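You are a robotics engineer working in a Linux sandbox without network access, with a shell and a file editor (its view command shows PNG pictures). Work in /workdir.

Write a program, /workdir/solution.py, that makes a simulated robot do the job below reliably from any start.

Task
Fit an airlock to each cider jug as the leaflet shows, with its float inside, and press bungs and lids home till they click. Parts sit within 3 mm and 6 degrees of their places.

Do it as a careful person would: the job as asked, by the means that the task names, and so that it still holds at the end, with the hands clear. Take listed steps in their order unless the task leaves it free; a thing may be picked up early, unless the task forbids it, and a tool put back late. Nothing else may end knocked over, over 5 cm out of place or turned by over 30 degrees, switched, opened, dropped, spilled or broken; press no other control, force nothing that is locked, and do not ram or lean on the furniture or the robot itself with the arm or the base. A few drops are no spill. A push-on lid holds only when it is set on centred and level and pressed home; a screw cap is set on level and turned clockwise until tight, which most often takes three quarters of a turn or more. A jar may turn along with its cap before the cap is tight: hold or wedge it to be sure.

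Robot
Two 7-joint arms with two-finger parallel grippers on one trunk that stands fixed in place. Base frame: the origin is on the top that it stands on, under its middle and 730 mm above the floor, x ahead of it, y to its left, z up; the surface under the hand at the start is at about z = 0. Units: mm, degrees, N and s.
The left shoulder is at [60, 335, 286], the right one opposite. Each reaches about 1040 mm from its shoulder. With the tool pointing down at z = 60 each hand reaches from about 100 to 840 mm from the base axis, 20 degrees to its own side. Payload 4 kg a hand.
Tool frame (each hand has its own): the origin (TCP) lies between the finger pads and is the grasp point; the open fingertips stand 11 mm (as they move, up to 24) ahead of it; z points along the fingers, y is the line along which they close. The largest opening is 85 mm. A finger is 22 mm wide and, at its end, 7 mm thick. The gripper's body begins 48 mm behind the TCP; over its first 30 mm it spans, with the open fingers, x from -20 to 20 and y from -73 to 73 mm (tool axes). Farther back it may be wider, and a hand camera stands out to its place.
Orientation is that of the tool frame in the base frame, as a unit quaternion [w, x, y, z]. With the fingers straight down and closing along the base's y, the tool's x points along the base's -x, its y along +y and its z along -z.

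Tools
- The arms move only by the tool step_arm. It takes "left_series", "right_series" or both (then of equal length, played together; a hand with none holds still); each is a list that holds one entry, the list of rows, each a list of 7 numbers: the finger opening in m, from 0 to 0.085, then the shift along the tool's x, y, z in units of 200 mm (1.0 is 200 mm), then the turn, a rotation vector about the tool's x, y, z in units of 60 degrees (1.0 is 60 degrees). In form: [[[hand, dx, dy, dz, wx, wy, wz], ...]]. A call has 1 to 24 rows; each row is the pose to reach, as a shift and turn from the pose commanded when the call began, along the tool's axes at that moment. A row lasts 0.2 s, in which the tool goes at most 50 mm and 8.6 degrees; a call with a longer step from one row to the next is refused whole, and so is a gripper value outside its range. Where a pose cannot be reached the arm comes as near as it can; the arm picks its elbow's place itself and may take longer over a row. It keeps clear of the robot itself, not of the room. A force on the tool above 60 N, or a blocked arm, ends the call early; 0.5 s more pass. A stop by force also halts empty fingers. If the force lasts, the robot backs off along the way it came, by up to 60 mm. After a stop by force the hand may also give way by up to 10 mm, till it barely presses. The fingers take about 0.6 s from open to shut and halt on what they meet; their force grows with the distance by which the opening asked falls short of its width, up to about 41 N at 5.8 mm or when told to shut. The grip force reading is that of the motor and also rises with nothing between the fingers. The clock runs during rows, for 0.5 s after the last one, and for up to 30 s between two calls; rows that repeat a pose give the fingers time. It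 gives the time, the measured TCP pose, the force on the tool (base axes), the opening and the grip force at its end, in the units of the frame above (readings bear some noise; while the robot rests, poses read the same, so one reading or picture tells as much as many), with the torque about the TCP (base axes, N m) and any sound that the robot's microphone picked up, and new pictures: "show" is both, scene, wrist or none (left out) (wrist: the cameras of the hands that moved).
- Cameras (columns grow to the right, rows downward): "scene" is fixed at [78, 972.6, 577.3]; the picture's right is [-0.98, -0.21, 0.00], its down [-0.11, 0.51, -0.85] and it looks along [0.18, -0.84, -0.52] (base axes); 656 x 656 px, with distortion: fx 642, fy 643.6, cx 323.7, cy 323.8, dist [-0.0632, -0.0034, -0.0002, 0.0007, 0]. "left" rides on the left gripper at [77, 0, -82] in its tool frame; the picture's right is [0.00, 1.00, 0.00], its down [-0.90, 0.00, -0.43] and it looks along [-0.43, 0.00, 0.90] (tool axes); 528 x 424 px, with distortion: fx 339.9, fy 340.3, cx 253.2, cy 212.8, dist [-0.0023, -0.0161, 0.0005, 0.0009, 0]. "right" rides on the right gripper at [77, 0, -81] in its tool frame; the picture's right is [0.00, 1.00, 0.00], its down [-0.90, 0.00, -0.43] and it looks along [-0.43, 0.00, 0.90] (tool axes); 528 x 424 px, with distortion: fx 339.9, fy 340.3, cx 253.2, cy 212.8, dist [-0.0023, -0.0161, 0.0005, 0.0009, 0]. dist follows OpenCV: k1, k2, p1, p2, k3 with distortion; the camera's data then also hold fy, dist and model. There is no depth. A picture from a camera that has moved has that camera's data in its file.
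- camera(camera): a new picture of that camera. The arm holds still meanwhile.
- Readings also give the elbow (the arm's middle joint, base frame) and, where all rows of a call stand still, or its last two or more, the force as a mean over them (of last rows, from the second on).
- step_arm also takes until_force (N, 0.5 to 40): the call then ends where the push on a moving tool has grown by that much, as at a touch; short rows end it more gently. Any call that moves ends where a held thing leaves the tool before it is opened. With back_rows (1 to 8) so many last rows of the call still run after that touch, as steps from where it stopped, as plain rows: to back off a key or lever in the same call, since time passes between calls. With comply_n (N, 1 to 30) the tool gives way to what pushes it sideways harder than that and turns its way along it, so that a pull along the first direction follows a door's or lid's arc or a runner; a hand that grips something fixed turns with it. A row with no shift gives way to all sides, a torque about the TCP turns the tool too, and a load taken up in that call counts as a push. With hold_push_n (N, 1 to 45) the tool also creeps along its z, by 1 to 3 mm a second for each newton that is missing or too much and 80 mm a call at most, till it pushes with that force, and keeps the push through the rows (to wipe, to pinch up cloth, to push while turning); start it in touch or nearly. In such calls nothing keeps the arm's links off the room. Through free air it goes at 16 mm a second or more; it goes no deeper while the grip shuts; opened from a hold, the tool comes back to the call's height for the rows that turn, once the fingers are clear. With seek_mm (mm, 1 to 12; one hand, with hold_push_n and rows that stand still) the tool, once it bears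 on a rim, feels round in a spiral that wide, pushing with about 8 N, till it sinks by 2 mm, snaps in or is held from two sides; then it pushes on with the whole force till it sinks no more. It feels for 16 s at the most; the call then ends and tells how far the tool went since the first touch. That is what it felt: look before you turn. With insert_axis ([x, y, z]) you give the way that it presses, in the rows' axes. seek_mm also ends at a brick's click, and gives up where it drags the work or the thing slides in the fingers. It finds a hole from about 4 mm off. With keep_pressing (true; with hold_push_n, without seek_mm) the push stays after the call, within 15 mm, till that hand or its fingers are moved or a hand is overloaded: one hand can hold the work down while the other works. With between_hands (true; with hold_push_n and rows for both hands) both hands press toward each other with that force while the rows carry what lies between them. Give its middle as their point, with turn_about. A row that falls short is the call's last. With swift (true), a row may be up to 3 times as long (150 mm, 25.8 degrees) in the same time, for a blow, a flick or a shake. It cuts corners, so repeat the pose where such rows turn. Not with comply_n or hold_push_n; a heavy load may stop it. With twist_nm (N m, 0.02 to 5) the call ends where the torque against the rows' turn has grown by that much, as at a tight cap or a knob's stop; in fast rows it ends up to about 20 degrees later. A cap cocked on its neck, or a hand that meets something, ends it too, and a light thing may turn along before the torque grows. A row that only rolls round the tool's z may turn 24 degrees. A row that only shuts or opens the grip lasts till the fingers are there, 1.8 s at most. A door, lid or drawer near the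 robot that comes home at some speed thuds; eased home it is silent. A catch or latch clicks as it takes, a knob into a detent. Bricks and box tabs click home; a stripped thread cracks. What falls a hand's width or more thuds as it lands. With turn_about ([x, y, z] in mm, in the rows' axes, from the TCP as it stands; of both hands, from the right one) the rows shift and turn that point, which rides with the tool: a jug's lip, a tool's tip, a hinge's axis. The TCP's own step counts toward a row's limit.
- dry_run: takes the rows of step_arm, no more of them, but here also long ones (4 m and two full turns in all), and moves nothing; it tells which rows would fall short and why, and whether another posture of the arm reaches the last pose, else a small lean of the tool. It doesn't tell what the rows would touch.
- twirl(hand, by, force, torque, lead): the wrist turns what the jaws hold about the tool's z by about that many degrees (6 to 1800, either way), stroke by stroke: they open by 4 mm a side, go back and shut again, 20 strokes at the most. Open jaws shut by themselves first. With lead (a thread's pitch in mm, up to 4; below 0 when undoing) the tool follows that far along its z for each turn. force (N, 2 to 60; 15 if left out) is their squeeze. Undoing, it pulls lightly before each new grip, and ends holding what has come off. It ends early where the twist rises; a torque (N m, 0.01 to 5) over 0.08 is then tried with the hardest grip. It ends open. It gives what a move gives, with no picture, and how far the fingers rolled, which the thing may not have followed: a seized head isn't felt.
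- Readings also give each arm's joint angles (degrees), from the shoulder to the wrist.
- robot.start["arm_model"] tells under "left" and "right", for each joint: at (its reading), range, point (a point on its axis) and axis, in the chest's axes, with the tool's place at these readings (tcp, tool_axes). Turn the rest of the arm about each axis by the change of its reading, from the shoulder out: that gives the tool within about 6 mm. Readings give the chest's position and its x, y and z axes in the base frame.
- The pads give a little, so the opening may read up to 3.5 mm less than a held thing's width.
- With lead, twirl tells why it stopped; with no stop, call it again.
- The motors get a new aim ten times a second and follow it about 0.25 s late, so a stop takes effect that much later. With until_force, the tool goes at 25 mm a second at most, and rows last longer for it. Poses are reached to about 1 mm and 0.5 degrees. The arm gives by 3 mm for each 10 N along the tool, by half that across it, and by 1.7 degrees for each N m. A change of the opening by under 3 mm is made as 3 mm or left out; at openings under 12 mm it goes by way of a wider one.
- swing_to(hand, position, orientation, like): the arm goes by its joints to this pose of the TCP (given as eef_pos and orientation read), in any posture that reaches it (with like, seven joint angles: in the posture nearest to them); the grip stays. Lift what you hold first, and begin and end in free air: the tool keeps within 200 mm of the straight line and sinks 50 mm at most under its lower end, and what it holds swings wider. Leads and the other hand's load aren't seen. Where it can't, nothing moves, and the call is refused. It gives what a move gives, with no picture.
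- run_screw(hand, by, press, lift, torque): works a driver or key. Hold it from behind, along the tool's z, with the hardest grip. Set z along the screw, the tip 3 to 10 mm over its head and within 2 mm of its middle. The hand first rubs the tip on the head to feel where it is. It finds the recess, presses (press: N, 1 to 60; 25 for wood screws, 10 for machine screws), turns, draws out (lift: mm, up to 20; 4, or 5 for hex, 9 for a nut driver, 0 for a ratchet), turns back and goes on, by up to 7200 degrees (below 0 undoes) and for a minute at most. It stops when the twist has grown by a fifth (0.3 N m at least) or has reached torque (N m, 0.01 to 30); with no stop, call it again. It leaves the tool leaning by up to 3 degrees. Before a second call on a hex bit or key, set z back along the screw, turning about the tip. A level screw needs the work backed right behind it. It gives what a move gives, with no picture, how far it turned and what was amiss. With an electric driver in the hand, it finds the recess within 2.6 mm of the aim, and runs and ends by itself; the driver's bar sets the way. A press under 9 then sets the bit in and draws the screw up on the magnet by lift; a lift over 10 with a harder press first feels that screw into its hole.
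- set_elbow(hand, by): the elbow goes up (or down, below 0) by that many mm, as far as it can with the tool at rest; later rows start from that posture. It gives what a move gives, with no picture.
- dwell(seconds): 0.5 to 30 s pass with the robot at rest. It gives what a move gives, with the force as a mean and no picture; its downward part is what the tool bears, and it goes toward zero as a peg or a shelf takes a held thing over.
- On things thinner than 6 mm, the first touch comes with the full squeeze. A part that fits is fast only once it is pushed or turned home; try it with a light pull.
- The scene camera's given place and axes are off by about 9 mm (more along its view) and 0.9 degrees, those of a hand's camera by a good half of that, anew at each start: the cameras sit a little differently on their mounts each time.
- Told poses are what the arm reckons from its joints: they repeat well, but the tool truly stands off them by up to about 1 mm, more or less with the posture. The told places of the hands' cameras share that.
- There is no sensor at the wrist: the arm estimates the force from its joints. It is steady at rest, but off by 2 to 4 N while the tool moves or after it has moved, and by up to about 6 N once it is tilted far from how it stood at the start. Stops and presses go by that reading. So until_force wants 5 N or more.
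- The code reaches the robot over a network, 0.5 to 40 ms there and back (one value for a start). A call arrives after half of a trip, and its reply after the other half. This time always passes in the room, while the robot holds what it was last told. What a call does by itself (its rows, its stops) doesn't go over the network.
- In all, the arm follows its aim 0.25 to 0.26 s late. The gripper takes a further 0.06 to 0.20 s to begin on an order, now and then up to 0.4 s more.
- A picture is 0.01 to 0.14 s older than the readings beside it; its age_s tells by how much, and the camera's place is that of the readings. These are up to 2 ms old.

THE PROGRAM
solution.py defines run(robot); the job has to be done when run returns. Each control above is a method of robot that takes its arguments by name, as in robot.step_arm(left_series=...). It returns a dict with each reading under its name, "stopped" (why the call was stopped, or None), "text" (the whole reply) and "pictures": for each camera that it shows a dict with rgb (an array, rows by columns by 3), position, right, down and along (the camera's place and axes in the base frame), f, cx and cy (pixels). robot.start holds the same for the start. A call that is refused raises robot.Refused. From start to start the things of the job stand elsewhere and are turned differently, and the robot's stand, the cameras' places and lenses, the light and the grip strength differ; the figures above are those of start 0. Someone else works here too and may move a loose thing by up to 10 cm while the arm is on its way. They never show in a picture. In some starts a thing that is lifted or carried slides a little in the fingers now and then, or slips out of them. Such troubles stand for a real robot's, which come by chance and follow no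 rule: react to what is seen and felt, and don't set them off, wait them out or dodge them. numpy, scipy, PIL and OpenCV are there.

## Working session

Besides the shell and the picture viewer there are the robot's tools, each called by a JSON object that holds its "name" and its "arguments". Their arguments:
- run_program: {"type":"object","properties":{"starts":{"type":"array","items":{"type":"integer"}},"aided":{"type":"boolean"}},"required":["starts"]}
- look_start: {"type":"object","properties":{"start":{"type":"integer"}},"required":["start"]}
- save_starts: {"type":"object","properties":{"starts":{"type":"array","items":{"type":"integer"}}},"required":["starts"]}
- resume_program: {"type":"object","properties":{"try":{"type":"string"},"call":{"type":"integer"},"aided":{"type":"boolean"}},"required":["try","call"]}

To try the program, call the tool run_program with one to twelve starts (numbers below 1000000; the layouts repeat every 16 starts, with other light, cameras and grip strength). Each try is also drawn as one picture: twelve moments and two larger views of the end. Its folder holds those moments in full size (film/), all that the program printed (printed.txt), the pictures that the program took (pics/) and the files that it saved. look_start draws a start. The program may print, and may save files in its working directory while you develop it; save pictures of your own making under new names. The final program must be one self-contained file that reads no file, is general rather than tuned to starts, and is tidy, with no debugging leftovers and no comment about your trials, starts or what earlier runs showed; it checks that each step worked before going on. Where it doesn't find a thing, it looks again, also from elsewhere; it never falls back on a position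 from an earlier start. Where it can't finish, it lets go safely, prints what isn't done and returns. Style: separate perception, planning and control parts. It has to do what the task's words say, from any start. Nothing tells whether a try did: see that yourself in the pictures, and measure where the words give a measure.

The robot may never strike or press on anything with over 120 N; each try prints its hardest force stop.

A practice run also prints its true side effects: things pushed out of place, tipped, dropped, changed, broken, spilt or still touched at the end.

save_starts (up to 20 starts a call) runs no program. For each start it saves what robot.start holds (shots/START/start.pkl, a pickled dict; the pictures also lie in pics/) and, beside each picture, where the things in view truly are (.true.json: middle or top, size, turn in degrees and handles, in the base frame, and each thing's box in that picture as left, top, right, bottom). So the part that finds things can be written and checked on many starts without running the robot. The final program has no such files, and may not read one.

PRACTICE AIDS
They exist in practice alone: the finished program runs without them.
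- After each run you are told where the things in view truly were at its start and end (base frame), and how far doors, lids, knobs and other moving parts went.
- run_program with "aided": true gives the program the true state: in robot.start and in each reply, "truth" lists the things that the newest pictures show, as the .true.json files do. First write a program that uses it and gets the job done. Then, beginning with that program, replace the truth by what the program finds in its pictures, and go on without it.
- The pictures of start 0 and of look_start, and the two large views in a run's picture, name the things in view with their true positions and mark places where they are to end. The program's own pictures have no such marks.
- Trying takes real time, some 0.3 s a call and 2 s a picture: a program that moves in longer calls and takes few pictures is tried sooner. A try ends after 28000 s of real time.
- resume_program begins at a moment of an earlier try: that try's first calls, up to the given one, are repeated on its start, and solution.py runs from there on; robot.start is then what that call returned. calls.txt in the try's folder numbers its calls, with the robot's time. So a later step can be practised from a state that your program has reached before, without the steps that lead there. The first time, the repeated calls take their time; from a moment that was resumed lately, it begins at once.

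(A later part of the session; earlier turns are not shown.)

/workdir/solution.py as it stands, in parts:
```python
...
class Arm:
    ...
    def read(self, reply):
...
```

View /tmp/a.png

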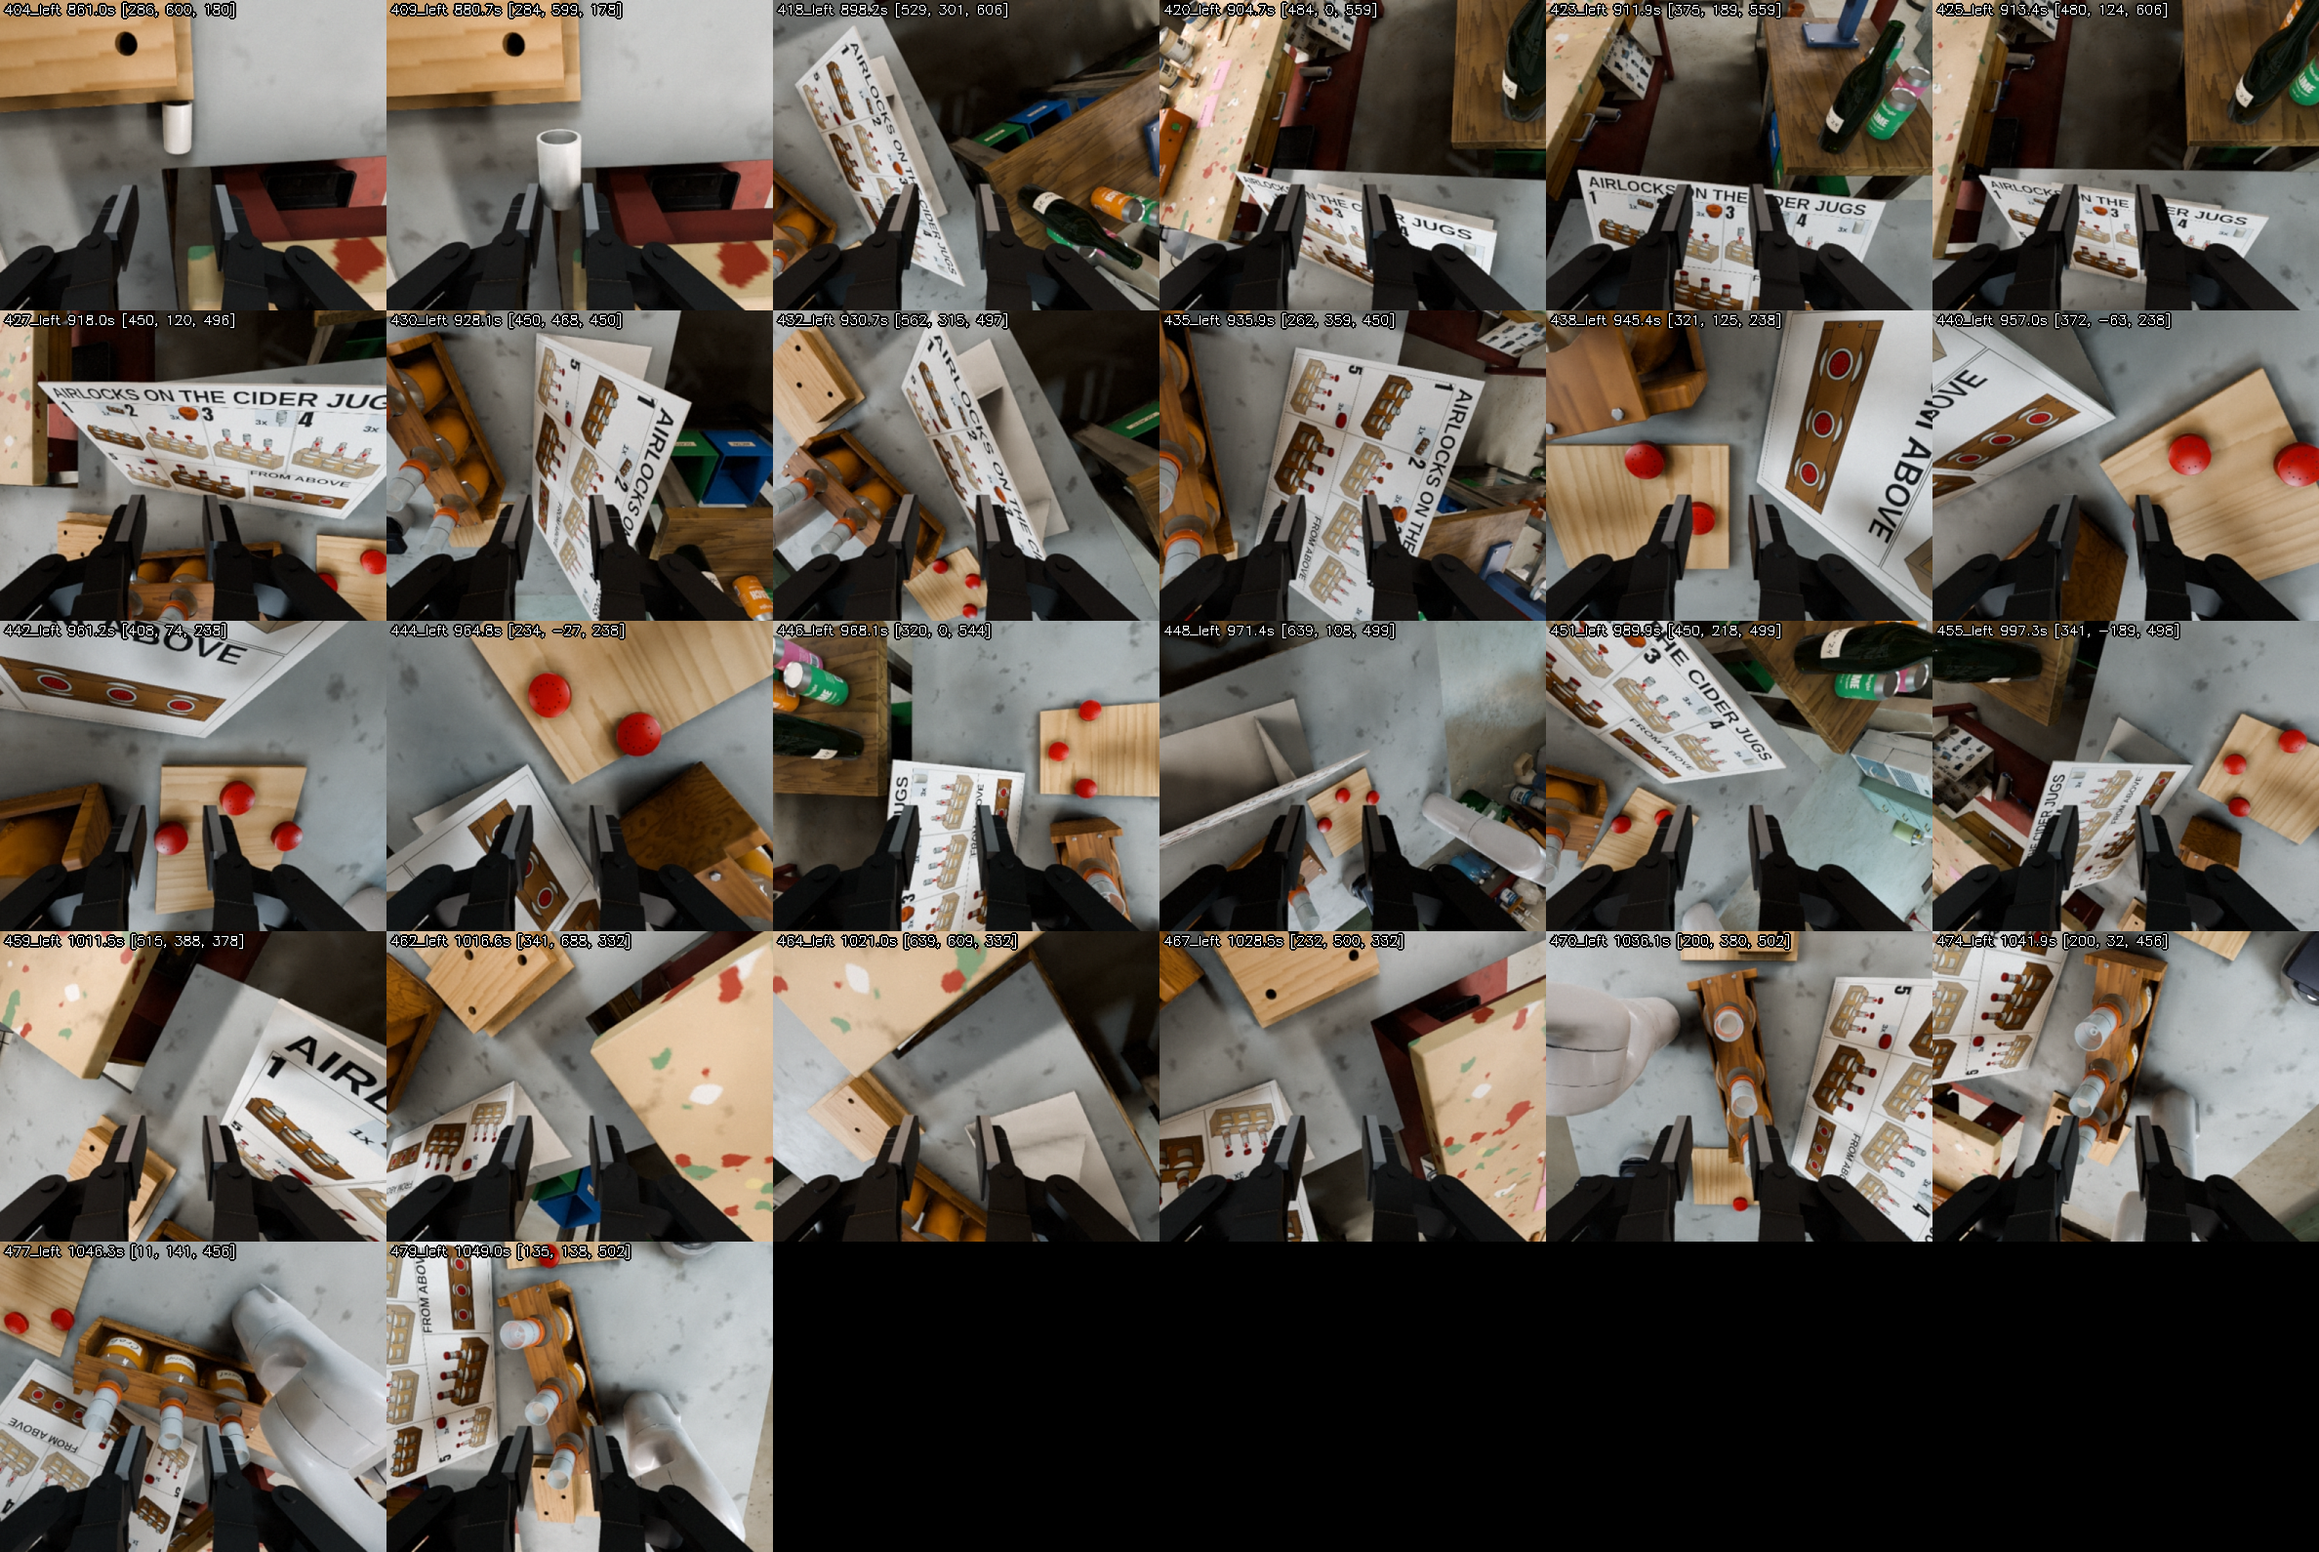

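```bash
cd /workdir && wc -l solution.py && python -c "import ast;ast.parse(open('solution.py').read())" && ls && ls dev && cat dev/pics.py
```

```text
2420 solution.py
dev
pics
runs
shots
solution.py
start0
_resume.py
build.py
cal3.pkl
cal3b.pkl
chaos.py
geo.py
inh.py
load.py
m0.png
m1.png
m2.png
m3.png
mkresume.py
montage.py
nudge_variant.py
o1.txt
o2.txt
pics.py
runlog.py
src
src_014
src_017
src_018
src_022
src_027
src_029
stats.py
sub.py
t1.py
t10.py
t11.py
t12.py
t13.py
t14.py
t15.py
t16.py
t17.py
t18.py
t19.py
t2.py
t20.py
t21.py
t22.py
t23.py
t24.py
t25.py
t26.py
t27.py
t28.py
t29.py
t3.py
t30.py
t31.py
t32.py
t33.py
t34.py
t35.py
t36.py
t37.py
t38.py
t39.py
t4.py
t40.py
t41.py
t42.py
t43.py
t44.py
t45.py
t46.py
t47.py
t48.py
t49.py
t5.py
t50.py
t51.py
t52.py
t53.py
t54.py
t55.py
t56.py
t57.py
t58.py
t59.py
t6.py
t60.py
t61.py
t62.py
t63.py
t64.py
t7.py
t70.py
t71.py
t72.py
t8.py
t9.py
vlog.py
vs.py
vs2.py
vs3.py
x
x_lid.py
x_nudge.py
# views from the pictures of a plain (non-dev) try
exec(open('/workdir/dev/runlog.py').read())
import json
class Pics:
    def __init__(s,run):
        s.dir='/workdir/runs/'+run; s.f={int(os.path.basename(f).split('_')[0]):f for f in glob.glob(s.dir+'/pics/*.png') if not os.path.basename(f).startswith('000')}
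        s.n=sorted(s.f); cf='/tmp/mount_%s.pk'%run; s.M={k:CAMERA_MOUNT for k in SIDES}
        if not os.path.exists(cf):
            M={k:calibrate([s.view(i,85) for i in [i for i in s.n if s.side(i)==k][:7]]) for k in SIDES}; pickle.dump({k:(m.p,m.R) for k,m in M.items()},open(cf,'wb'))
        s.M={k:Pose(*m) for k,m in pickle.load(open(cf,'rb')).items()}
    def side(s,i): return s.f[i].split('_')[-1][:-4]
    def cam(s,i): return json.load(open(s.f[i][:-3]+'json'))
    def view(s,i,w=31,held=()):
        j=s.cam(i); j['rgb']=cv2.imread(s.f[i])[...,::-1].copy(); R=Rotation.from_matrix(np.stack([j['right'],j['down'],j['along']],1)).as_matrix()@CAMERA_MOUNT.R.T
        v=View(j,vec(*j['position'])-R@CAMERA_MOUNT.p,w,s.M[s.side(i)],held); v.n=i; v.side=s.side(i); return v
```

```bash
cd /workdir && sed -n 1,400p solution.py
```

```text
"""Fit an airlock to each of three cider jugs: bungs, then bodies, then floats, then lids.

The file has five parts: geometry, perception, planning, control and the task itself.
Lengths are in mm, angles in degrees and forces in N, in the robot's base frame.
"""
from collections import Counter
from contextlib import suppress
from copy import copy
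from dataclasses import dataclass, field, replace
from functools import cache
from itertools import permutations, product

import cv2
import numpy as np
from scipy.ndimage import maximum_filter
from scipy.optimize import least_squares
from scipy.spatial.transform import Rotation


# ======================================================================================
# Geometry: poses, solids and the shapes of the things and of the hand
# ======================================================================================

X, Y, Z = np.eye(3)
ZERO = np.zeros(3)


def vec(*values):
    return np.array(values, float)


def length(v):
    return np.sqrt(np.einsum("...i,...i", v, v))


def unit(v):
    return v / np.maximum(length(v), 1e-9)[..., None]


def angle_between(a, b):
    return float(np.degrees(np.arccos(np.clip(unit(a) @ unit(b), -1, 1))))


def rotation(rotvec):
    return Rotation.from_rotvec(rotvec, degrees=True).as_matrix()


def rotvec_of(matrix):
    return Rotation.from_matrix(matrix).as_rotvec(degrees=True)


def heading(degrees):
    """The level unit vector at this angle from the base's x."""
    return vec(np.cos(np.radians(degrees)), np.sin(np.radians(degrees)), 0)


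def leaning(tilt, yaw):
    return np.cos(np.radians(tilt)) * Z + np.sin(np.radians(tilt)) * heading(yaw)


def axes_along(z, x_hint=None):
    """Axes (as columns) with this z, and x as near to the hint as it can be."""
    z = unit(z)
    if x_hint is None:
        x_hint = X if abs(z[0]) < 0.9 else Y
    x = unit(x_hint - z * (x_hint @ z))
    return np.stack([x, np.cross(z, x), z], axis=1)


def turn_onto(a, b):
    """The least rotation that takes direction a to direction b."""
    return rotation(unit(np.cross(a, b)) * angle_between(a, b))


@dataclass(frozen=True, eq=False)
class Pose:
    p: np.ndarray
    R: np.ndarray = field(default_factory=lambda: np.eye(3))

    def __matmul__(self, other):
        return Pose(self.p + self.R @ other.p, self.R @ other.R)

    @property
    def z(self):
        return self.R[:, 2]

    def inverse(self):
        return Pose(-self.R.T @ self.p, self.R.T)

    def outer(self, points):
        """Points given in this frame, in the frame around it."""
        return points @ self.R.T + self.p

    def inner(self, points):
        """Points given in the frame around this one, in this frame."""
        return (points - self.p) @ self.R

    def shifted(self, shift):
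        return Pose(self.p + shift, self.R)

    def turned(self, matrix, about):
        return Pose(about + matrix @ (self.p - about), matrix @ self.R)


def solid_distance(local, half, rounded):
    """How far points are from a box or a cylinder about the origin; below 0 inside it."""
    x, y, z = (np.abs(local[..., i]) - half[..., i] for i in range(3))
    x = np.where(rounded, length(local[..., :2]) - half[..., 0], x)
    y = np.where(rounded, -np.inf, y)
    outside = np.sqrt(sum(np.maximum(gap, 0) ** 2 for gap in (x, y, z)))
    return outside + np.minimum(np.maximum(np.maximum(x, y), z), 0)


@dataclass(frozen=True, eq=False)
class Solid:
    """A box with these half sizes, or with round=True the cylinder about z within it."""
    pose: Pose
    half: np.ndarray
    round: bool = False

    def distance(self, points):
        return solid_distance(self.pose.inner(points), self.half, self.round)

    def entry(self, eye, rays):
        """How far each ray from the eye goes till it meets the solid (inf if it misses)."""
        normals, half = np.eye(3), self.half
        if self.round:
            normals = np.array([heading(a) for a in (0, 45, 90, 135)] + [Z])
            half = half[[0, 0, 0, 0, 2]]
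        start = normals @ self.pose.inner(eye)
        slope = rays @ self.pose.R @ normals.T + 1e-12
        a, b = (-half - start) / slope, (half - start) / slope
        near, far = np.minimum(a, b).max(axis=-1), np.maximum(a, b).min(axis=-1)
        return np.where((near < far) & (far > 0), near, np.inf)

    def grown(self, margin):
        return replace(self, half=self.half + margin)

    def placed(self, pose):
        return replace(self, pose=pose @ self.pose)

    def skin(self, spacing):
        """Points all over the surface, about this far apart."""
        steps = [np.linspace(-1, 1, int(np.ceil(2 * h / spacing)) + 1) for h in self.half]
        grid = np.stack(np.meshgrid(*steps), axis=-1).reshape(-1, 3)
        grid = grid[np.abs(grid).max(axis=1) == 1]
        if self.round:
            grid[:, :2] = unit(grid[:, :2]) * np.abs(grid[:, :2]).max(axis=1, keepdims=True)
        return self.pose.outer(grid * self.half)


def box(x, y, z):
    """The box that spans these three ranges."""
    spans = np.array([x, y, z], float)
    return Solid(Pose(spans.mean(axis=1)), np.ptp(spans, axis=1) / 2)


def cylinder(radius, z, x=0, y=0):
    return replace(box((x - radius, x + radius), (y - radius, y + radius), z), round=True)


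def solids_of(things):
    return [solid for thing in things for solid in thing.solids]


def clearance(points, solids):
    """How far each point is from the nearest solid; below 0 inside one."""
    gaps = np.full(np.shape(points)[:-1], np.inf)
    for solid in solids:
        gaps = np.minimum(gaps, solid.distance(points))
    return gaps


def floor_height(place, solids):
    """The height of what a thing let down over this place would land on."""
    above = vec(*place[:2], 1000)
    return max([0.0] + [1000 - float(solid.entry(above, -Z)) for solid in solids])


EDGE, DARK_LINE, ANY_LINE = range(3)


@dataclass(frozen=True, eq=False)
class Curves:
    """Points on the curves that a thing shows in a picture, their directions and their look."""
    points: np.ndarray
    tangents: np.ndarray
    look: np.ndarray

    def __getitem__(self, index):
        return Curves(self.points[index], self.tangents[index], self.look[index])

    def seen_from(self, eye):
        return self


def joined(*curves):
    return Curves(*(np.concatenate([getattr(c, name) for c in curves])
                    for name in ("points", "tangents", "look")))


def line(a, b, spacing=2.5):
    a, b = vec(*a), vec(*b)
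    n = max(1, round(length(b - a) / spacing))
    points = a + np.outer((np.arange(n) + 0.5) / n, b - a)
    return Curves(points, np.tile(unit(b - a), (n, 1)), np.full(n, EDGE))


def ring(radius, z, x=0, y=0, spacing=2.5, look=EDGE):
    a = np.linspace(0, 2 * np.pi, round(2 * np.pi * radius / spacing), endpoint=False)
    out = np.stack([np.cos(a), np.sin(a), 0 * a], axis=1)
    return Curves(vec(x, y, z) + radius * out, np.cross(Z, out), np.full(len(a), look))


def rectangle(x, y, z, spacing=6):
    corners = [(x[0], y[0], z), (x[1], y[0], z), (x[1], y[1], z), (x[0], y[1], z)]
    return joined(*(line(corners[i - 1], corners[i], spacing) for i in range(4)))


@dataclass(frozen=True, eq=False)
class Shape:
    """A turned part. Its frame has the origin at its foot and z towards its top."""
    name: str
    profile: tuple      # corners of the outline, (radius, height), from the foot up
    marks: tuple = ()   # further rings: (radius, height, look, outward and upward facing)

    @property
    def height(self):
        return self.profile[-1][1]

    @property
    def radius(self):
        return max(r for r, _ in self.profile)

    @property
    def middle(self):
        return vec(0, 0, self.height / 2)

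    @property
    def solids(self):
        """One cylinder for the wide top, and one for the narrow foot if there is one."""
        shoulder = min(h for r, h in self.profile if r == self.radius)
        top = cylinder(self.radius, (shoulder, self.height))
        if shoulder == 0:
            return (top,)
        return top, cylinder(max(r for r, h in self.profile if h < shoulder), (0, shoulder))

    def resting(self, place, axis):
        """The pose with this axis, its middle over the place and its lowest point level with it."""
        pose = Pose(-axis * self.height / 2, axes_along(axis))
        return pose.shifted(place - self.lowest(pose) * Z)

    def lowest(self, pose):
        return pose.p[2] + min(h * pose.z[2] - r * length(pose.z[:2]) for r, h in self.profile)

    def seen_from(self, eye):
        """The outline, creases and marks that an eye at this place sees."""
        corners = np.array([(0, 0), *self.profile, (0, self.height)], float)
        sides = np.diff(corners, axis=0)
        normals = unit(sides[:, ::-1] * vec(1, -1))

        def facing(points, normal, least=0.05):
            outward = normal[0] * unit(points * vec(1, 1, 0)) + normal[1] * Z
            return np.sum(outward * unit(eye - points), axis=1) > least

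        curves = []
        for (r, h), below, above in zip(corners[1:], normals, normals[1:]):
            if below[0] * above[1] > below[1] * above[0]:
                edge = ring(r, h)
                a, b = facing(edge.points, below), facing(edge.points, above)
                curves.append(edge[(a != b) | (a & (below @ above < 0.3))])
        for (r0, h0), (r1, h1), (out, up) in zip(corners, corners[1:], normals):
            grazing = (r0 + up / max(out, 1e-6) * (h0 - eye[2])) / max(length(eye[:2]), 1e-6)
            if abs(grazing) < 0.95:
                for a in np.arctan2(eye[1], eye[0]) + vec(1, -1) * np.arccos(grazing):
                    way = heading(np.degrees(a))
                    curves.append(line(r0 * way + h0 * Z, r1 * way + h1 * Z))
        curves = joined(*curves)
        sight = curves.points[:, None] + (unit(eye - curves.points)[:, None]
                                          * vec(2, 4, 7, 11, 16, 23, 32, 45)[:, None])
        outline = np.interp(sight[..., 2], corners[1:-1, 1], corners[1:-1, 0], left=0, right=0)
        curves = [curves[~np.any(length(sight[..., :2]) < outline - 0.7, axis=1)]]
        for r, h, look, normal in self.marks:
            mark = ring(r, h, look=look)
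            curves.append(mark[facing(mark.points, normal, 0.25)])
        return joined(*curves)


UP, DOWN, OUT = (0, 1), (0, -1), (1, 0)
BUNG = Shape("bung", ((12, 0), (14.2, 4), (14.2, 14), (19.3, 14), (19.3, 26), (18.3, 27)),
             ((4.75, 25, EDGE, UP), (6.4, 27, EDGE, UP), (18.3, 27, EDGE, UP),
              (19.3, 26, EDGE, OUT), (4.75, 0, EDGE, DOWN)))
BODY = Shape("body", ((3.2, 0), (4.5, 5), (4.5, 32.7), (16.5, 32.7), (16.5, 89), (16.25, 90)),
             ((15.6, 90, ANY_LINE, UP), (16.5, 60, DARK_LINE, OUT)))
FLOAT = Shape("float", ((10.5, 0), (10.5, 34.6), (9.5, 36)),
              ((9.5, 36, EDGE, UP), (9.3, 0, EDGE, DOWN)))
LID = Shape("lid", ((19, 0), (19, 11), (18, 12)), ((19, 11, EDGE, OUT), (17.2, 0, EDGE, DOWN)))
TUBE = joined(ring(4.5, 74.5, spacing=1), ring(2.7, 74.5, spacing=1))     # in the body's cup
RESTING_TILTS = {BUNG: (0, 63, 180), BODY: (90, 180), FLOAT: (0, 90, 180), LID: (0, 180)}


@dataclass(frozen=True, eq=False)
class Squeezed:
    """A shape as it looks when it is scaled along its axes, like rubber in a grip."""
    shape: Shape
    scale: np.ndarray

    def seen_from(self, eye):
        curves = self.shape.seen_from(eye / self.scale)
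        return Curves(curves.points * self.scale, unit(curves.tangents * self.scale), curves.look)


@dataclass(frozen=True, eq=False)
class Prop:
    """A thing that stands on the table: the curves that it shows and the room it takes."""
    name: str
    curves: Curves
    solids: tuple

    def seen_from(self, eye):
        return self.curves


@dataclass(eq=False)
class Thing:
    """A shape or a prop at a place."""
    model: object
    pose: Pose
    score: float = 0.0          # how well the pictures bear it out
    inspected: bool = False     # whether it was seen from close by and from several sides

    @property
    def solids(self):
        return [solid.placed(self.pose) for solid in self.model.solids]

    @property
    def middle(self):
        return self.pose.outer(self.model.middle)


JUGS = (-100, 0, 100)       # along the carrier
PLANK_Z, NECK_Z = 124.5, 152.0
BOARD_Z, RACK_Z, RACKED_BODY_Z, BENCH_Z = 9.0, 45.0, 13.0, 110.0
LEAFLET_SLOPE = 60.0

CARRIER = Prop("carrier", joined(rectangle((-162, 162), (-30, 30), PLANK_Z),
                                 *(ring(24.25, PLANK_Z, x, spacing=4) for x in JUGS)),
               (box((-162, 162), (-52, 52), (0, 47)), box((-162, 162), (-30, 30), (0, PLANK_Z)),
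                *(box((x - 6, x + 6), (-52, 52), (0, 118)) for x in (-156, 156)),
                *(cylinder(47, (0, 112), x) for x in JUGS),
                *(cylinder(21, (0, NECK_Z), x) for x in JUGS)))
BOARD = Prop("board", rectangle((-85, 85), (-105, 105), BOARD_Z),
             (box((-85, 85), (-105, 105), (0, BOARD_Z)),))
RACK = Prop("rack", joined(rectangle((-75, 75), (-3, 88), RACK_Z), BOARD.curves,
                           *(ring(5.5, RACK_Z, *hole) for hole in ((-50, 65), (0, 20), (50, 65)))),
            (*BOARD.solids, box((-75, 75), (-3, 88), (0, RACK_Z))))
BENCH = Prop("bench", joined(line((0, 0, BENCH_Z), (200, 0, BENCH_Z), 5),
                             line((0, 0, BENCH_Z), (0, 250, BENCH_Z), 5)),
             (box((0, 800), (0, 800), (0, BENCH_Z)), box((30, 800), (150, 800), (0, 240))))
LEAFLET = Prop("leaflet", rectangle((-210, 210), (4, 304), 0),
               (box((-210, 210), (0, 306), (-170, 0)),))

# The robot's own stand, and the table with what lines its far edge.

SIDES = {"left": 1, "right": -1}
OTHER = {"left": "right", "right": "left"}


def shoulder(side):
    return vec(60, 330 * SIDES[side], 285.8)


TABLE = box((-500, 1500), (-1500, 1500), (-100, 0))
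FIXTURES = (box((790, 1500), (-1500, 1500), (0, 450)),
            box((-90, 60), (-45, 45), (0, 170)),
            box((-400, 10), (-35, 35), (0, 900)),
            *(cylinder(50, (0, 330), *shoulder(side)[:2]) for side in SIDES))

# The hand, in its tool frame.

PAD_HALF_WIDTH = 11.0
WIDE_OPEN = 85.0
CAMERA_MOUNT = Pose(vec(76.85, 0, -81.4), rotation(-25.48 * Y) @ rotation(90 * Z))


def fingertip(opening):
    """How far the fingertips stand ahead of the TCP: the fingers swing on an arc."""
    return np.sqrt(57.15 ** 2 - (opening / 2 - 4.9) ** 2) - 32.5


def finger_solids(opening):
    h, tip = opening / 2, fingertip(opening)
    solids = []
    for s in (1, -1):
        solids += [box((-11, 11), (s * h, s * (h + 7.5)), (tip - 38, tip)),
                   box((-9, 9), (s * (h + 7), s * (h + 13)), (tip - 40, tip - 6)),
                   box((-19.5, 19.5), (s * (h + 1), s * (h + 32)), (tip - 62, tip - 39))]
    return solids
```

```bash
cd /workdir && ls runs | grep 029 && ls runs/029_start3004 && ls runs/029_start3004/pics | wc -l && cat runs/029_start3004/printed.txt && tail -40 runs/029_start3004/calls.txt; cat dev/runlog.py; cat dev/t71.py; echo ----; cat dev/t72.py
```

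```text
029_start3004
029_start3006
029_start3008
029_start3009
029_start3010
029_start3011
029_start3012
029_start3013
029_start3014
029_start3015
029_start3017
029_start3021
calls.txt
film
film.png
pics
printed.txt
solution.py
200
All three airlocks are fitted.
446 859.5 s swing_to
447 860.7 s step_arm
448 861.4 s step_arm
449 864.4 s step_arm
450 865.7 s step_arm
451 867.0 s step_arm
452 869.3 s step_arm
453 870.1 s step_arm
454 872.1 s step_arm
455 874.8 s swing_to
456 877.5 s swing_to
457 878.9 s step_arm
458 879.6 s step_arm
459 880.7 s step_arm
460 881.5 s step_arm
461 883.7 s step_arm
462 885.0 s step_arm
463 886.3 s step_arm
464 889.8 s step_arm
465 890.5 s step_arm
466 892.4 s step_arm
467 894.7 s step_arm
468 895.6 s step_arm
469 896.3 s step_arm
470 901.1 s swing_to
471 901.8 s step_arm
472 903.3 s step_arm
473 905.6 s step_arm
474 906.9 s step_arm
475 909.3 s step_arm
476 910.4 s step_arm
477 911.5 s step_arm
478 912.6 s step_arm
479 913.7 s step_arm
480 914.9 s step_arm
481 917.0 s step_arm
482 917.7 s step_arm
483 920.4 s swing_to
484 923.9 s swing_to
485 926.4 s swing_to
exec(open('/workdir/dev/load.py').read())
MODELS={m.name:m for m in (BUNG,BODY,FLOAT,LID,CARRIER,RACK,BOARD,BENCH,LEAFLET)}
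def unpack(t): return t and Thing(MODELS[t[0]],Pose(t[1],t[2]),t[3])
class Run:
    def __init__(s,n):
        s.dir=sorted(glob.glob('/workdir/runs/%03d_*'%int(n)))[0] if '_' not in str(n) else '/workdir/runs/'+n
        s.D=pickle.load(open(s.dir+'/log.pkl','rb')); s.events=s.D['events']; s.M={k:Pose(*v) for k,v in s.D['mounts'].items()}; s.c={}
    def view(s,i):
        if i not in s.c:
            l=s.D['views'][i]; pic=dict(l['pic']); pic['rgb']=cv2.imdecode(np.frombuffer(pic['rgb'],'u1'),1)
            held=Thing(MODELS[l['held'][0]],Pose(*l['held'][1:])).solids if l['held'] else ()
            v=View(pic,l['p'],l['w'],s.M[l['side']],held); v.side=l['side']; v.truth=l['truth']; v.n=i; s.c[i]=v
        return s.c[i]
    def world(s,e):
        w=World(); W=e['world']; w.props={t[0]:unpack(t) for t in W['props']}; w.loose=[unpack(t) for t in W['loose']]; w.fitted=[(MODELS[n],j) for n,j in W['fitted']]; return w
def tile(ims,cols,out):
    h=max(i.shape[0] for i in ims); w=max(i.shape[1] for i in ims); rows=-(-len(ims)//cols)
    A=np.zeros((rows*h,cols*w,3),'u1')
    for k,i in enumerate(ims): A[k//cols*h:k//cols*h+i.shape[0],k%cols*w:k%cols*w+i.shape[1]]=i
    cv2.imwrite(out,A)
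def label(im,s): cv2.putText(im,s,(5,18),0,.55,(0,0,0),3); cv2.putText(im,s,(5,18),0,.55,(255,255,255),1); return im
# float seat checks: seated hypothesis against a float perched too high
exec(open('/workdir/dev/pics.py').read())
def scores(W,jug,views):
    scr=W.screens_for(jug)+W.props['carrier'].solids; p=W.seated(FLOAT,jug).pose
    f=best_fit(FLOAT,[p],views,(2,2,1.5,1.5,1.5,0),6,pivot=FLOAT.middle,screens=scr)
    h=best_fit(FLOAT,[p.shifted(35*Z)],views,(2,2,1.5,1.5,1.5,0),6,pivot=FLOAT.middle,screens=scr)
    t=best_fit(TUBE,[W.seated(BODY,jug).pose],views,(1,1,.5,0,0,0),3)
    return f.score,h.score,t.score,colour_share(f,views,scr)
P=Pics('028_start2020'); W=World(); W.props['carrier']=Thing(CARRIER,Pose(vec(221,204,0),rotation(-99*Z))); W.fitted=[(s,j) for s in (BUNG,BODY) for j in JUGS]
for ids in ((332,334),(338,341),(355,357),(393,396)): print(ids,np.array(scores(W,-100,[P.view(i) for i in ids])))
rows=[]
for pat in sys.argv[1:]:
  for d in sorted(glob.glob('/workdir/runs/'+pat)):
    R=Run(d.split('/')[-1])
    for e in R.events:
        if e['kind']!='refit' or e['part'][0]!='float' or abs(e['part'][1][2]-173)>0.1: continue
        W=R.world(e); p=unpack(e['part']); views=[R.view(i) for i in e['views']]
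        jug=min(JUGS,key=lambda j:length(W.seated(FLOAT,j).pose.p-p.pose.p))
        z=[t['centre'][2] for v in views for t in v.truth if length(vec(*t['centre'][:2])-p.pose.p[:2])<8 and t['name']==NAMES['float']]
        s=scores(W,jug,views)
        if z[:1]!=[191]: print(d[-12:],e['views'],z[:1],np.array(s))
        else: rows.append(s)
A=np.array(rows); print(len(A),'min',A.min(0),'max',A.max(0),'least margin',(A[:,0]-A[:,1]).min())
----
# colours of the parts and of the wood against lightness
exec(open('/workdir/dev/runlog.py').read())
import collections
S=collections.defaultdict(list)
for pat in sys.argv[1:]:
  for d in sorted(glob.glob('/workdir/runs/'+pat)):
    R=Run(d.split('/')[-1])
    for e in R.events:
        if e['kind']!='refit' or not e['ok']: continue
        W=R.world(e); p=unpack(e['seen']); core=p.solids[0]; pts=replace(core,half=0.6*core.half).skin(6)
        for i in e['views']:
            v=R.view(i); ok=v.shows(pts,W.props['carrier'].solids)
            if ok.any(): S[p.model.name].append(v.sample(v.project(pts[None,ok]))[0])
            for n,z in (('board',BOARD_Z),('rack',BOARD_Z),('rack',RACK_Z)):
                if n not in W.props: continue
                g=W.props[n].pose.outer(np.array([(x,y,z) for x in range(-70,71,10) for y in range(-70,71,10)],float)); sol=W.solids()
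                g=g[np.array([abs(floor_height(q,W.props[n].solids)-z)<1 for q in g])] if i%3==0 else g[:0]
                if len(g):
                    ok=v.shows(g+2*Z,[s.grown(4) for t in W.loose for s in t.solids]+W.fixed_solids())
                    if ok.any(): S['wood'].append(v.sample(v.project(g[None,ok]))[0])
        R.c.clear()
S={k:np.vstack(v) for k,v in S.items()}; pickle.dump(S,open('/tmp/cols.pk','wb'))
for k,A in S.items():
    print(k)
    for a,b in ((0,8),(8,14),(14,20),(20,30),(30,40),(40,55),(55,70),(70,101)):
        B=A[(A[:,0]>=a)&(A[:,0]<b)]
        if len(B)>30: print('  L%d-%d %5.1f%%'%(a,b,100*len(B)/len(A)),'sat',np.percentile(saturation(B),(2,10,50,90,98)),'hue',np.percentile(hue(B),(2,10,50,90,98)).round())
```

```bash
cd /workdir && grep -n "^def \|^class \|    def " solution.py | sed -n 60,330p
```

```text
434:    def from_the_hand(self):
442:    def camera(self):
445:    def project(self, points):
449:    def bearings(self, pixels):
453:    def shows(self, points, screens=()):
462:    def sample(self, pixels):
472:def trace(view, points, tangents, look, reach):
489:    def shifted(by):
492:    def ridge(sign):
508:def visible_curves(model, pose, view, screens=()):
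514:def fit(model, pose, views, slack, axes=np.eye(3), pivot=(0, 0, 0), reach=3.0, screens=()):
546:def support(model, pose, views, screens=()):
557:def matched_bearings(views):
576:def pad_edges(opening):
584:def calibrate(views):
595:    def mount_at(x):
598:    def misses(x):
607:    def solve(x, scale, extra):
624:        def pad_misses(x):
633:def textured_points(views):
645:class Plan:
650:    def __init__(self, views, x, y, frame=Pose(ZERO)):
656:    def covers(self, point):
660:    def usable(self, view):
667:    def average(self, z, measure):
688:    def edge_directions(lab):
696:    def layer(self, z):
701:    def peaks(self, scores, count, apart, shrink=1):
709:    def search(self, curves, z, yaws, count, shrink=1):
728:    def blobs(self, has_colour, z, radius):
745:def best_fit(model, poses, views, slack, reach, **how):
753:def find_carrier(plan):
758:def find_leaflet(views, others):
779:def find_props(plan):
796:def saturation(lab):
801:def hue(lab):
805:def reddest_orange(lab):
810:def is_red(lab):
814:def is_orange(lab):
818:def is_pale(lab):
830:def colour_share(part, views, screens=()):
842:def overlaps(part, solids):
849:def has_floor(place, height, solids):
855:def guesses_by_colour(shape, plan, solids):
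866:def guesses_by_outline(shape, plan, solids):
887:def nearest_views(point, views, screens, count):
892:def settle(shape, poses, views, screens):
908:def end_lightness(part, end, views, screens=()):
916:    def circle(radius):
920:        def lightness(*points):
934:def is_hollow_on_top(part, views, screens):
940:def upside_down(part):
945:def at_rest(part, solids):
957:def find_parts(shape, plan, solids, known=()):
984:def refit(part, views, slack, screens, limit=5.0):
994:def find_in_hand(held, views):
1017:def is_gone(prop, views, screens):
1028:def is_same(old, new):
1032:def needs_inspection(part):
1038:class World:
1041:    def __init__(self):
1046:    def seated(self, shape, jug):
1049:    def fitted_parts(self):
1052:    def loose_parts(self, shape):
1055:    def open_jugs(self, shape):
1058:    def fixed_solids(self):
1061:    def solids(self, but=None):
1065:    def table_spots(self):
1071:    def update(self, views, x=TABLE_X, y=TABLE_Y, held=None):
1089:    def note_inspected(self, place):
1096:    def update_props(self, plan):
1108:    def is_known(self):
1111:    def screens_for(self, jug):
1114:    def find_seat(self, shape, jug, views):
1135:    def find_seated(self, shape, jug, views):
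1167:class Posture:
1174:    def of(cls, side, joints):
1185:    def reaching(cls, side, tool):
1204:    def strain(self):
1211:    def bones(self):
1217:    def solids(self, opening):
1222:    def effort(self, other):
1226:    def towards(self, other, share):
1230:def hub(posture):
1235:def parked(side):
1242:def hand_skin(opening):
1249:def poses_along(path, spacing):
1259:class Room:
1264:    def __init__(self, now, things, load=(), margin=SWING_MARGIN):
1273:    def among(self, more):
1276:    def carrying(self, load):
1279:    def with_less_margin(self):
1282:    def distances(self, points, which=slice(None)):
1286:    def gaps(self, posture, opening):
1300:    def crowding(self, path, opening, at=None):
1320:    def is_open(self, posture, opening):
1326:    def can_swing(self, a, b, opening):
1331:    def open_above(self, posture, opening):
1342:    def leads_out(self, posture, opening):
1345:    def way_out(self, posture, opening):
1350:    def access(self, tool, opening):
1355:    def route(self, goal, opening):
1372:class Choice:
1379:    def tool(self):
1383:def choices(room, tools, opening, cost=lambda tool: 0.0):
1390:def cheapest(options, *further_costs, indifference=0.08):
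1404:def cost_of(option):
1408:def spun(frame, step=15):
1430:def station(eye, target, roll):
1435:def survey_postures(side):
1440:def in_sight(points, tool, solids):
1451:def plan_looks_around(room, target, screens, distance, tilts, opening, count):
1461:    def sight(option):
1464:    def cost(option):
1479:def plan_close_looks(room, hover, mouth, opening):
1487:    def sight(tool):
1490:    def cost(tool):
1511:class Handling:
1535:class Grasp:
1542:    def is_lengthwise(self):
1546:    def lean(self):
1552:def pinches_across(shape, from_top):
1576:def pinches_of_ends(shape):
1587:def skew_pinches(shape):
1600:def backed_off(tool):
1604:def lifted(tool, part, room):
1615:def plan_pick(room, part, grasp, steepest=65):
1634:def held_solids(shape, grasp):
1638:def release_height(shape, grasp):
1647:def hover_over(release, shape, grasp):
1652:def plan_place(room, seat, grasp):
1668:class Errand:
1677:class Errands:
1683:    def __init__(self, world, shape, room_for):
1690:    def best(self, part, jug, grasps, extra, *costs):
1696:    def direct(self, part, jug):
1701:    def roundabout(self, part, jug):
1708:    def is_handy(self, part):
1711:    def first(self):
1721:def placing_grasps(room, seats):
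1727:def plan_taking(room, part, grasps):
1733:def plan_offer(room, held, opening, taker_room, grasps):
1743:    def taking_cost(option):
1753:def plan_press(room, seat):
1766:def plan_touch(room, seat):
1778:def plan_set_down(room, held, opening, spots, is_handy):
1783:    def awkwardness(turn):
1794:    def best_spot(yaw):
1806:def search_pattern(step):
1823:class Setback(Exception):
1826:    def __init__(self, reason, place=None):
1831:class NoWay(Setback):
1835:class Arm:
1836:    def __init__(self, robot, side):
1845:    def read(self, reply):
1858:    def load(self):
1862:    def grasp(self):
1866:    def solids(self):
1869:    def play(self, shift=ZERO, turn=ZERO, rows=1, **options):
1878:    def move(self, goal, pace=25.0, touch=None):
1895:    def approach(self, goal, touch=9.0):
1900:    def swing(self, goal):
1917:    def follow(self, route, goal):
1925:    def set_opening(self, opening):
1931:    def take(self, shape, grasp):
1935:    def let_go(self):
1939:    def look(self):
1943:    def press(self, top):
1961:class Worker:
1964:    def __init__(self, robot):
1974:    def holder(self):
1977:    def room(self, side, but=None):
1983:    def room_among(self, arm, but, solids):
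1987:    def go(self, arm, tool):
1993:    def park(self, arm):
1997:    def travel(self, arm, tool):
2017:    def views_from(self, arm, postures):
2025:    def survey(self):
2036:    def look_at(self, point, distance, tilts, count):
2044:    def take_in(self, views, place, half):
2051:    def look_around(self, place):
2055:    def inspect(self, part):
2062:    def check_seat(self, shape, jug, clicked=False):
2080:    def check_centring(self, seen, jug, views):
2090:    def check_hold(self, arm, views):
2104:    def grip(self, arm, part, grasp, pick, slack, screens):
2118:    def fetch(self, shape):
2133:    def deliver(self, arm):
2151:    def hand_over(self, giver, offer, taker, grasps):
2173:    def set_down(self, arm):
2193:    def close_looks(self, arm, hover, point):
2204:    def set_in(self, arm, jug, release):
2225:    def lower(self, arm, release, seat):
2255:    def has_swung(arm):
2260:    def centre_float(self, jug):
2280:    def press_home(self, shape, jug):
2306:def spots_from(place):
2310:class Stage:
2313:    def __init__(self, worker, shape):
2318:    def is_done(self):
2322:    def carry_out(self):
2342:    def advance(self):
2362:    def check_seats(self, jugs):
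2365:    def recover(self, place):
2382:def find_the_work(worker):
2391:def stand_clear(worker):
2402:def report(worker):
2410:def run(robot):
```

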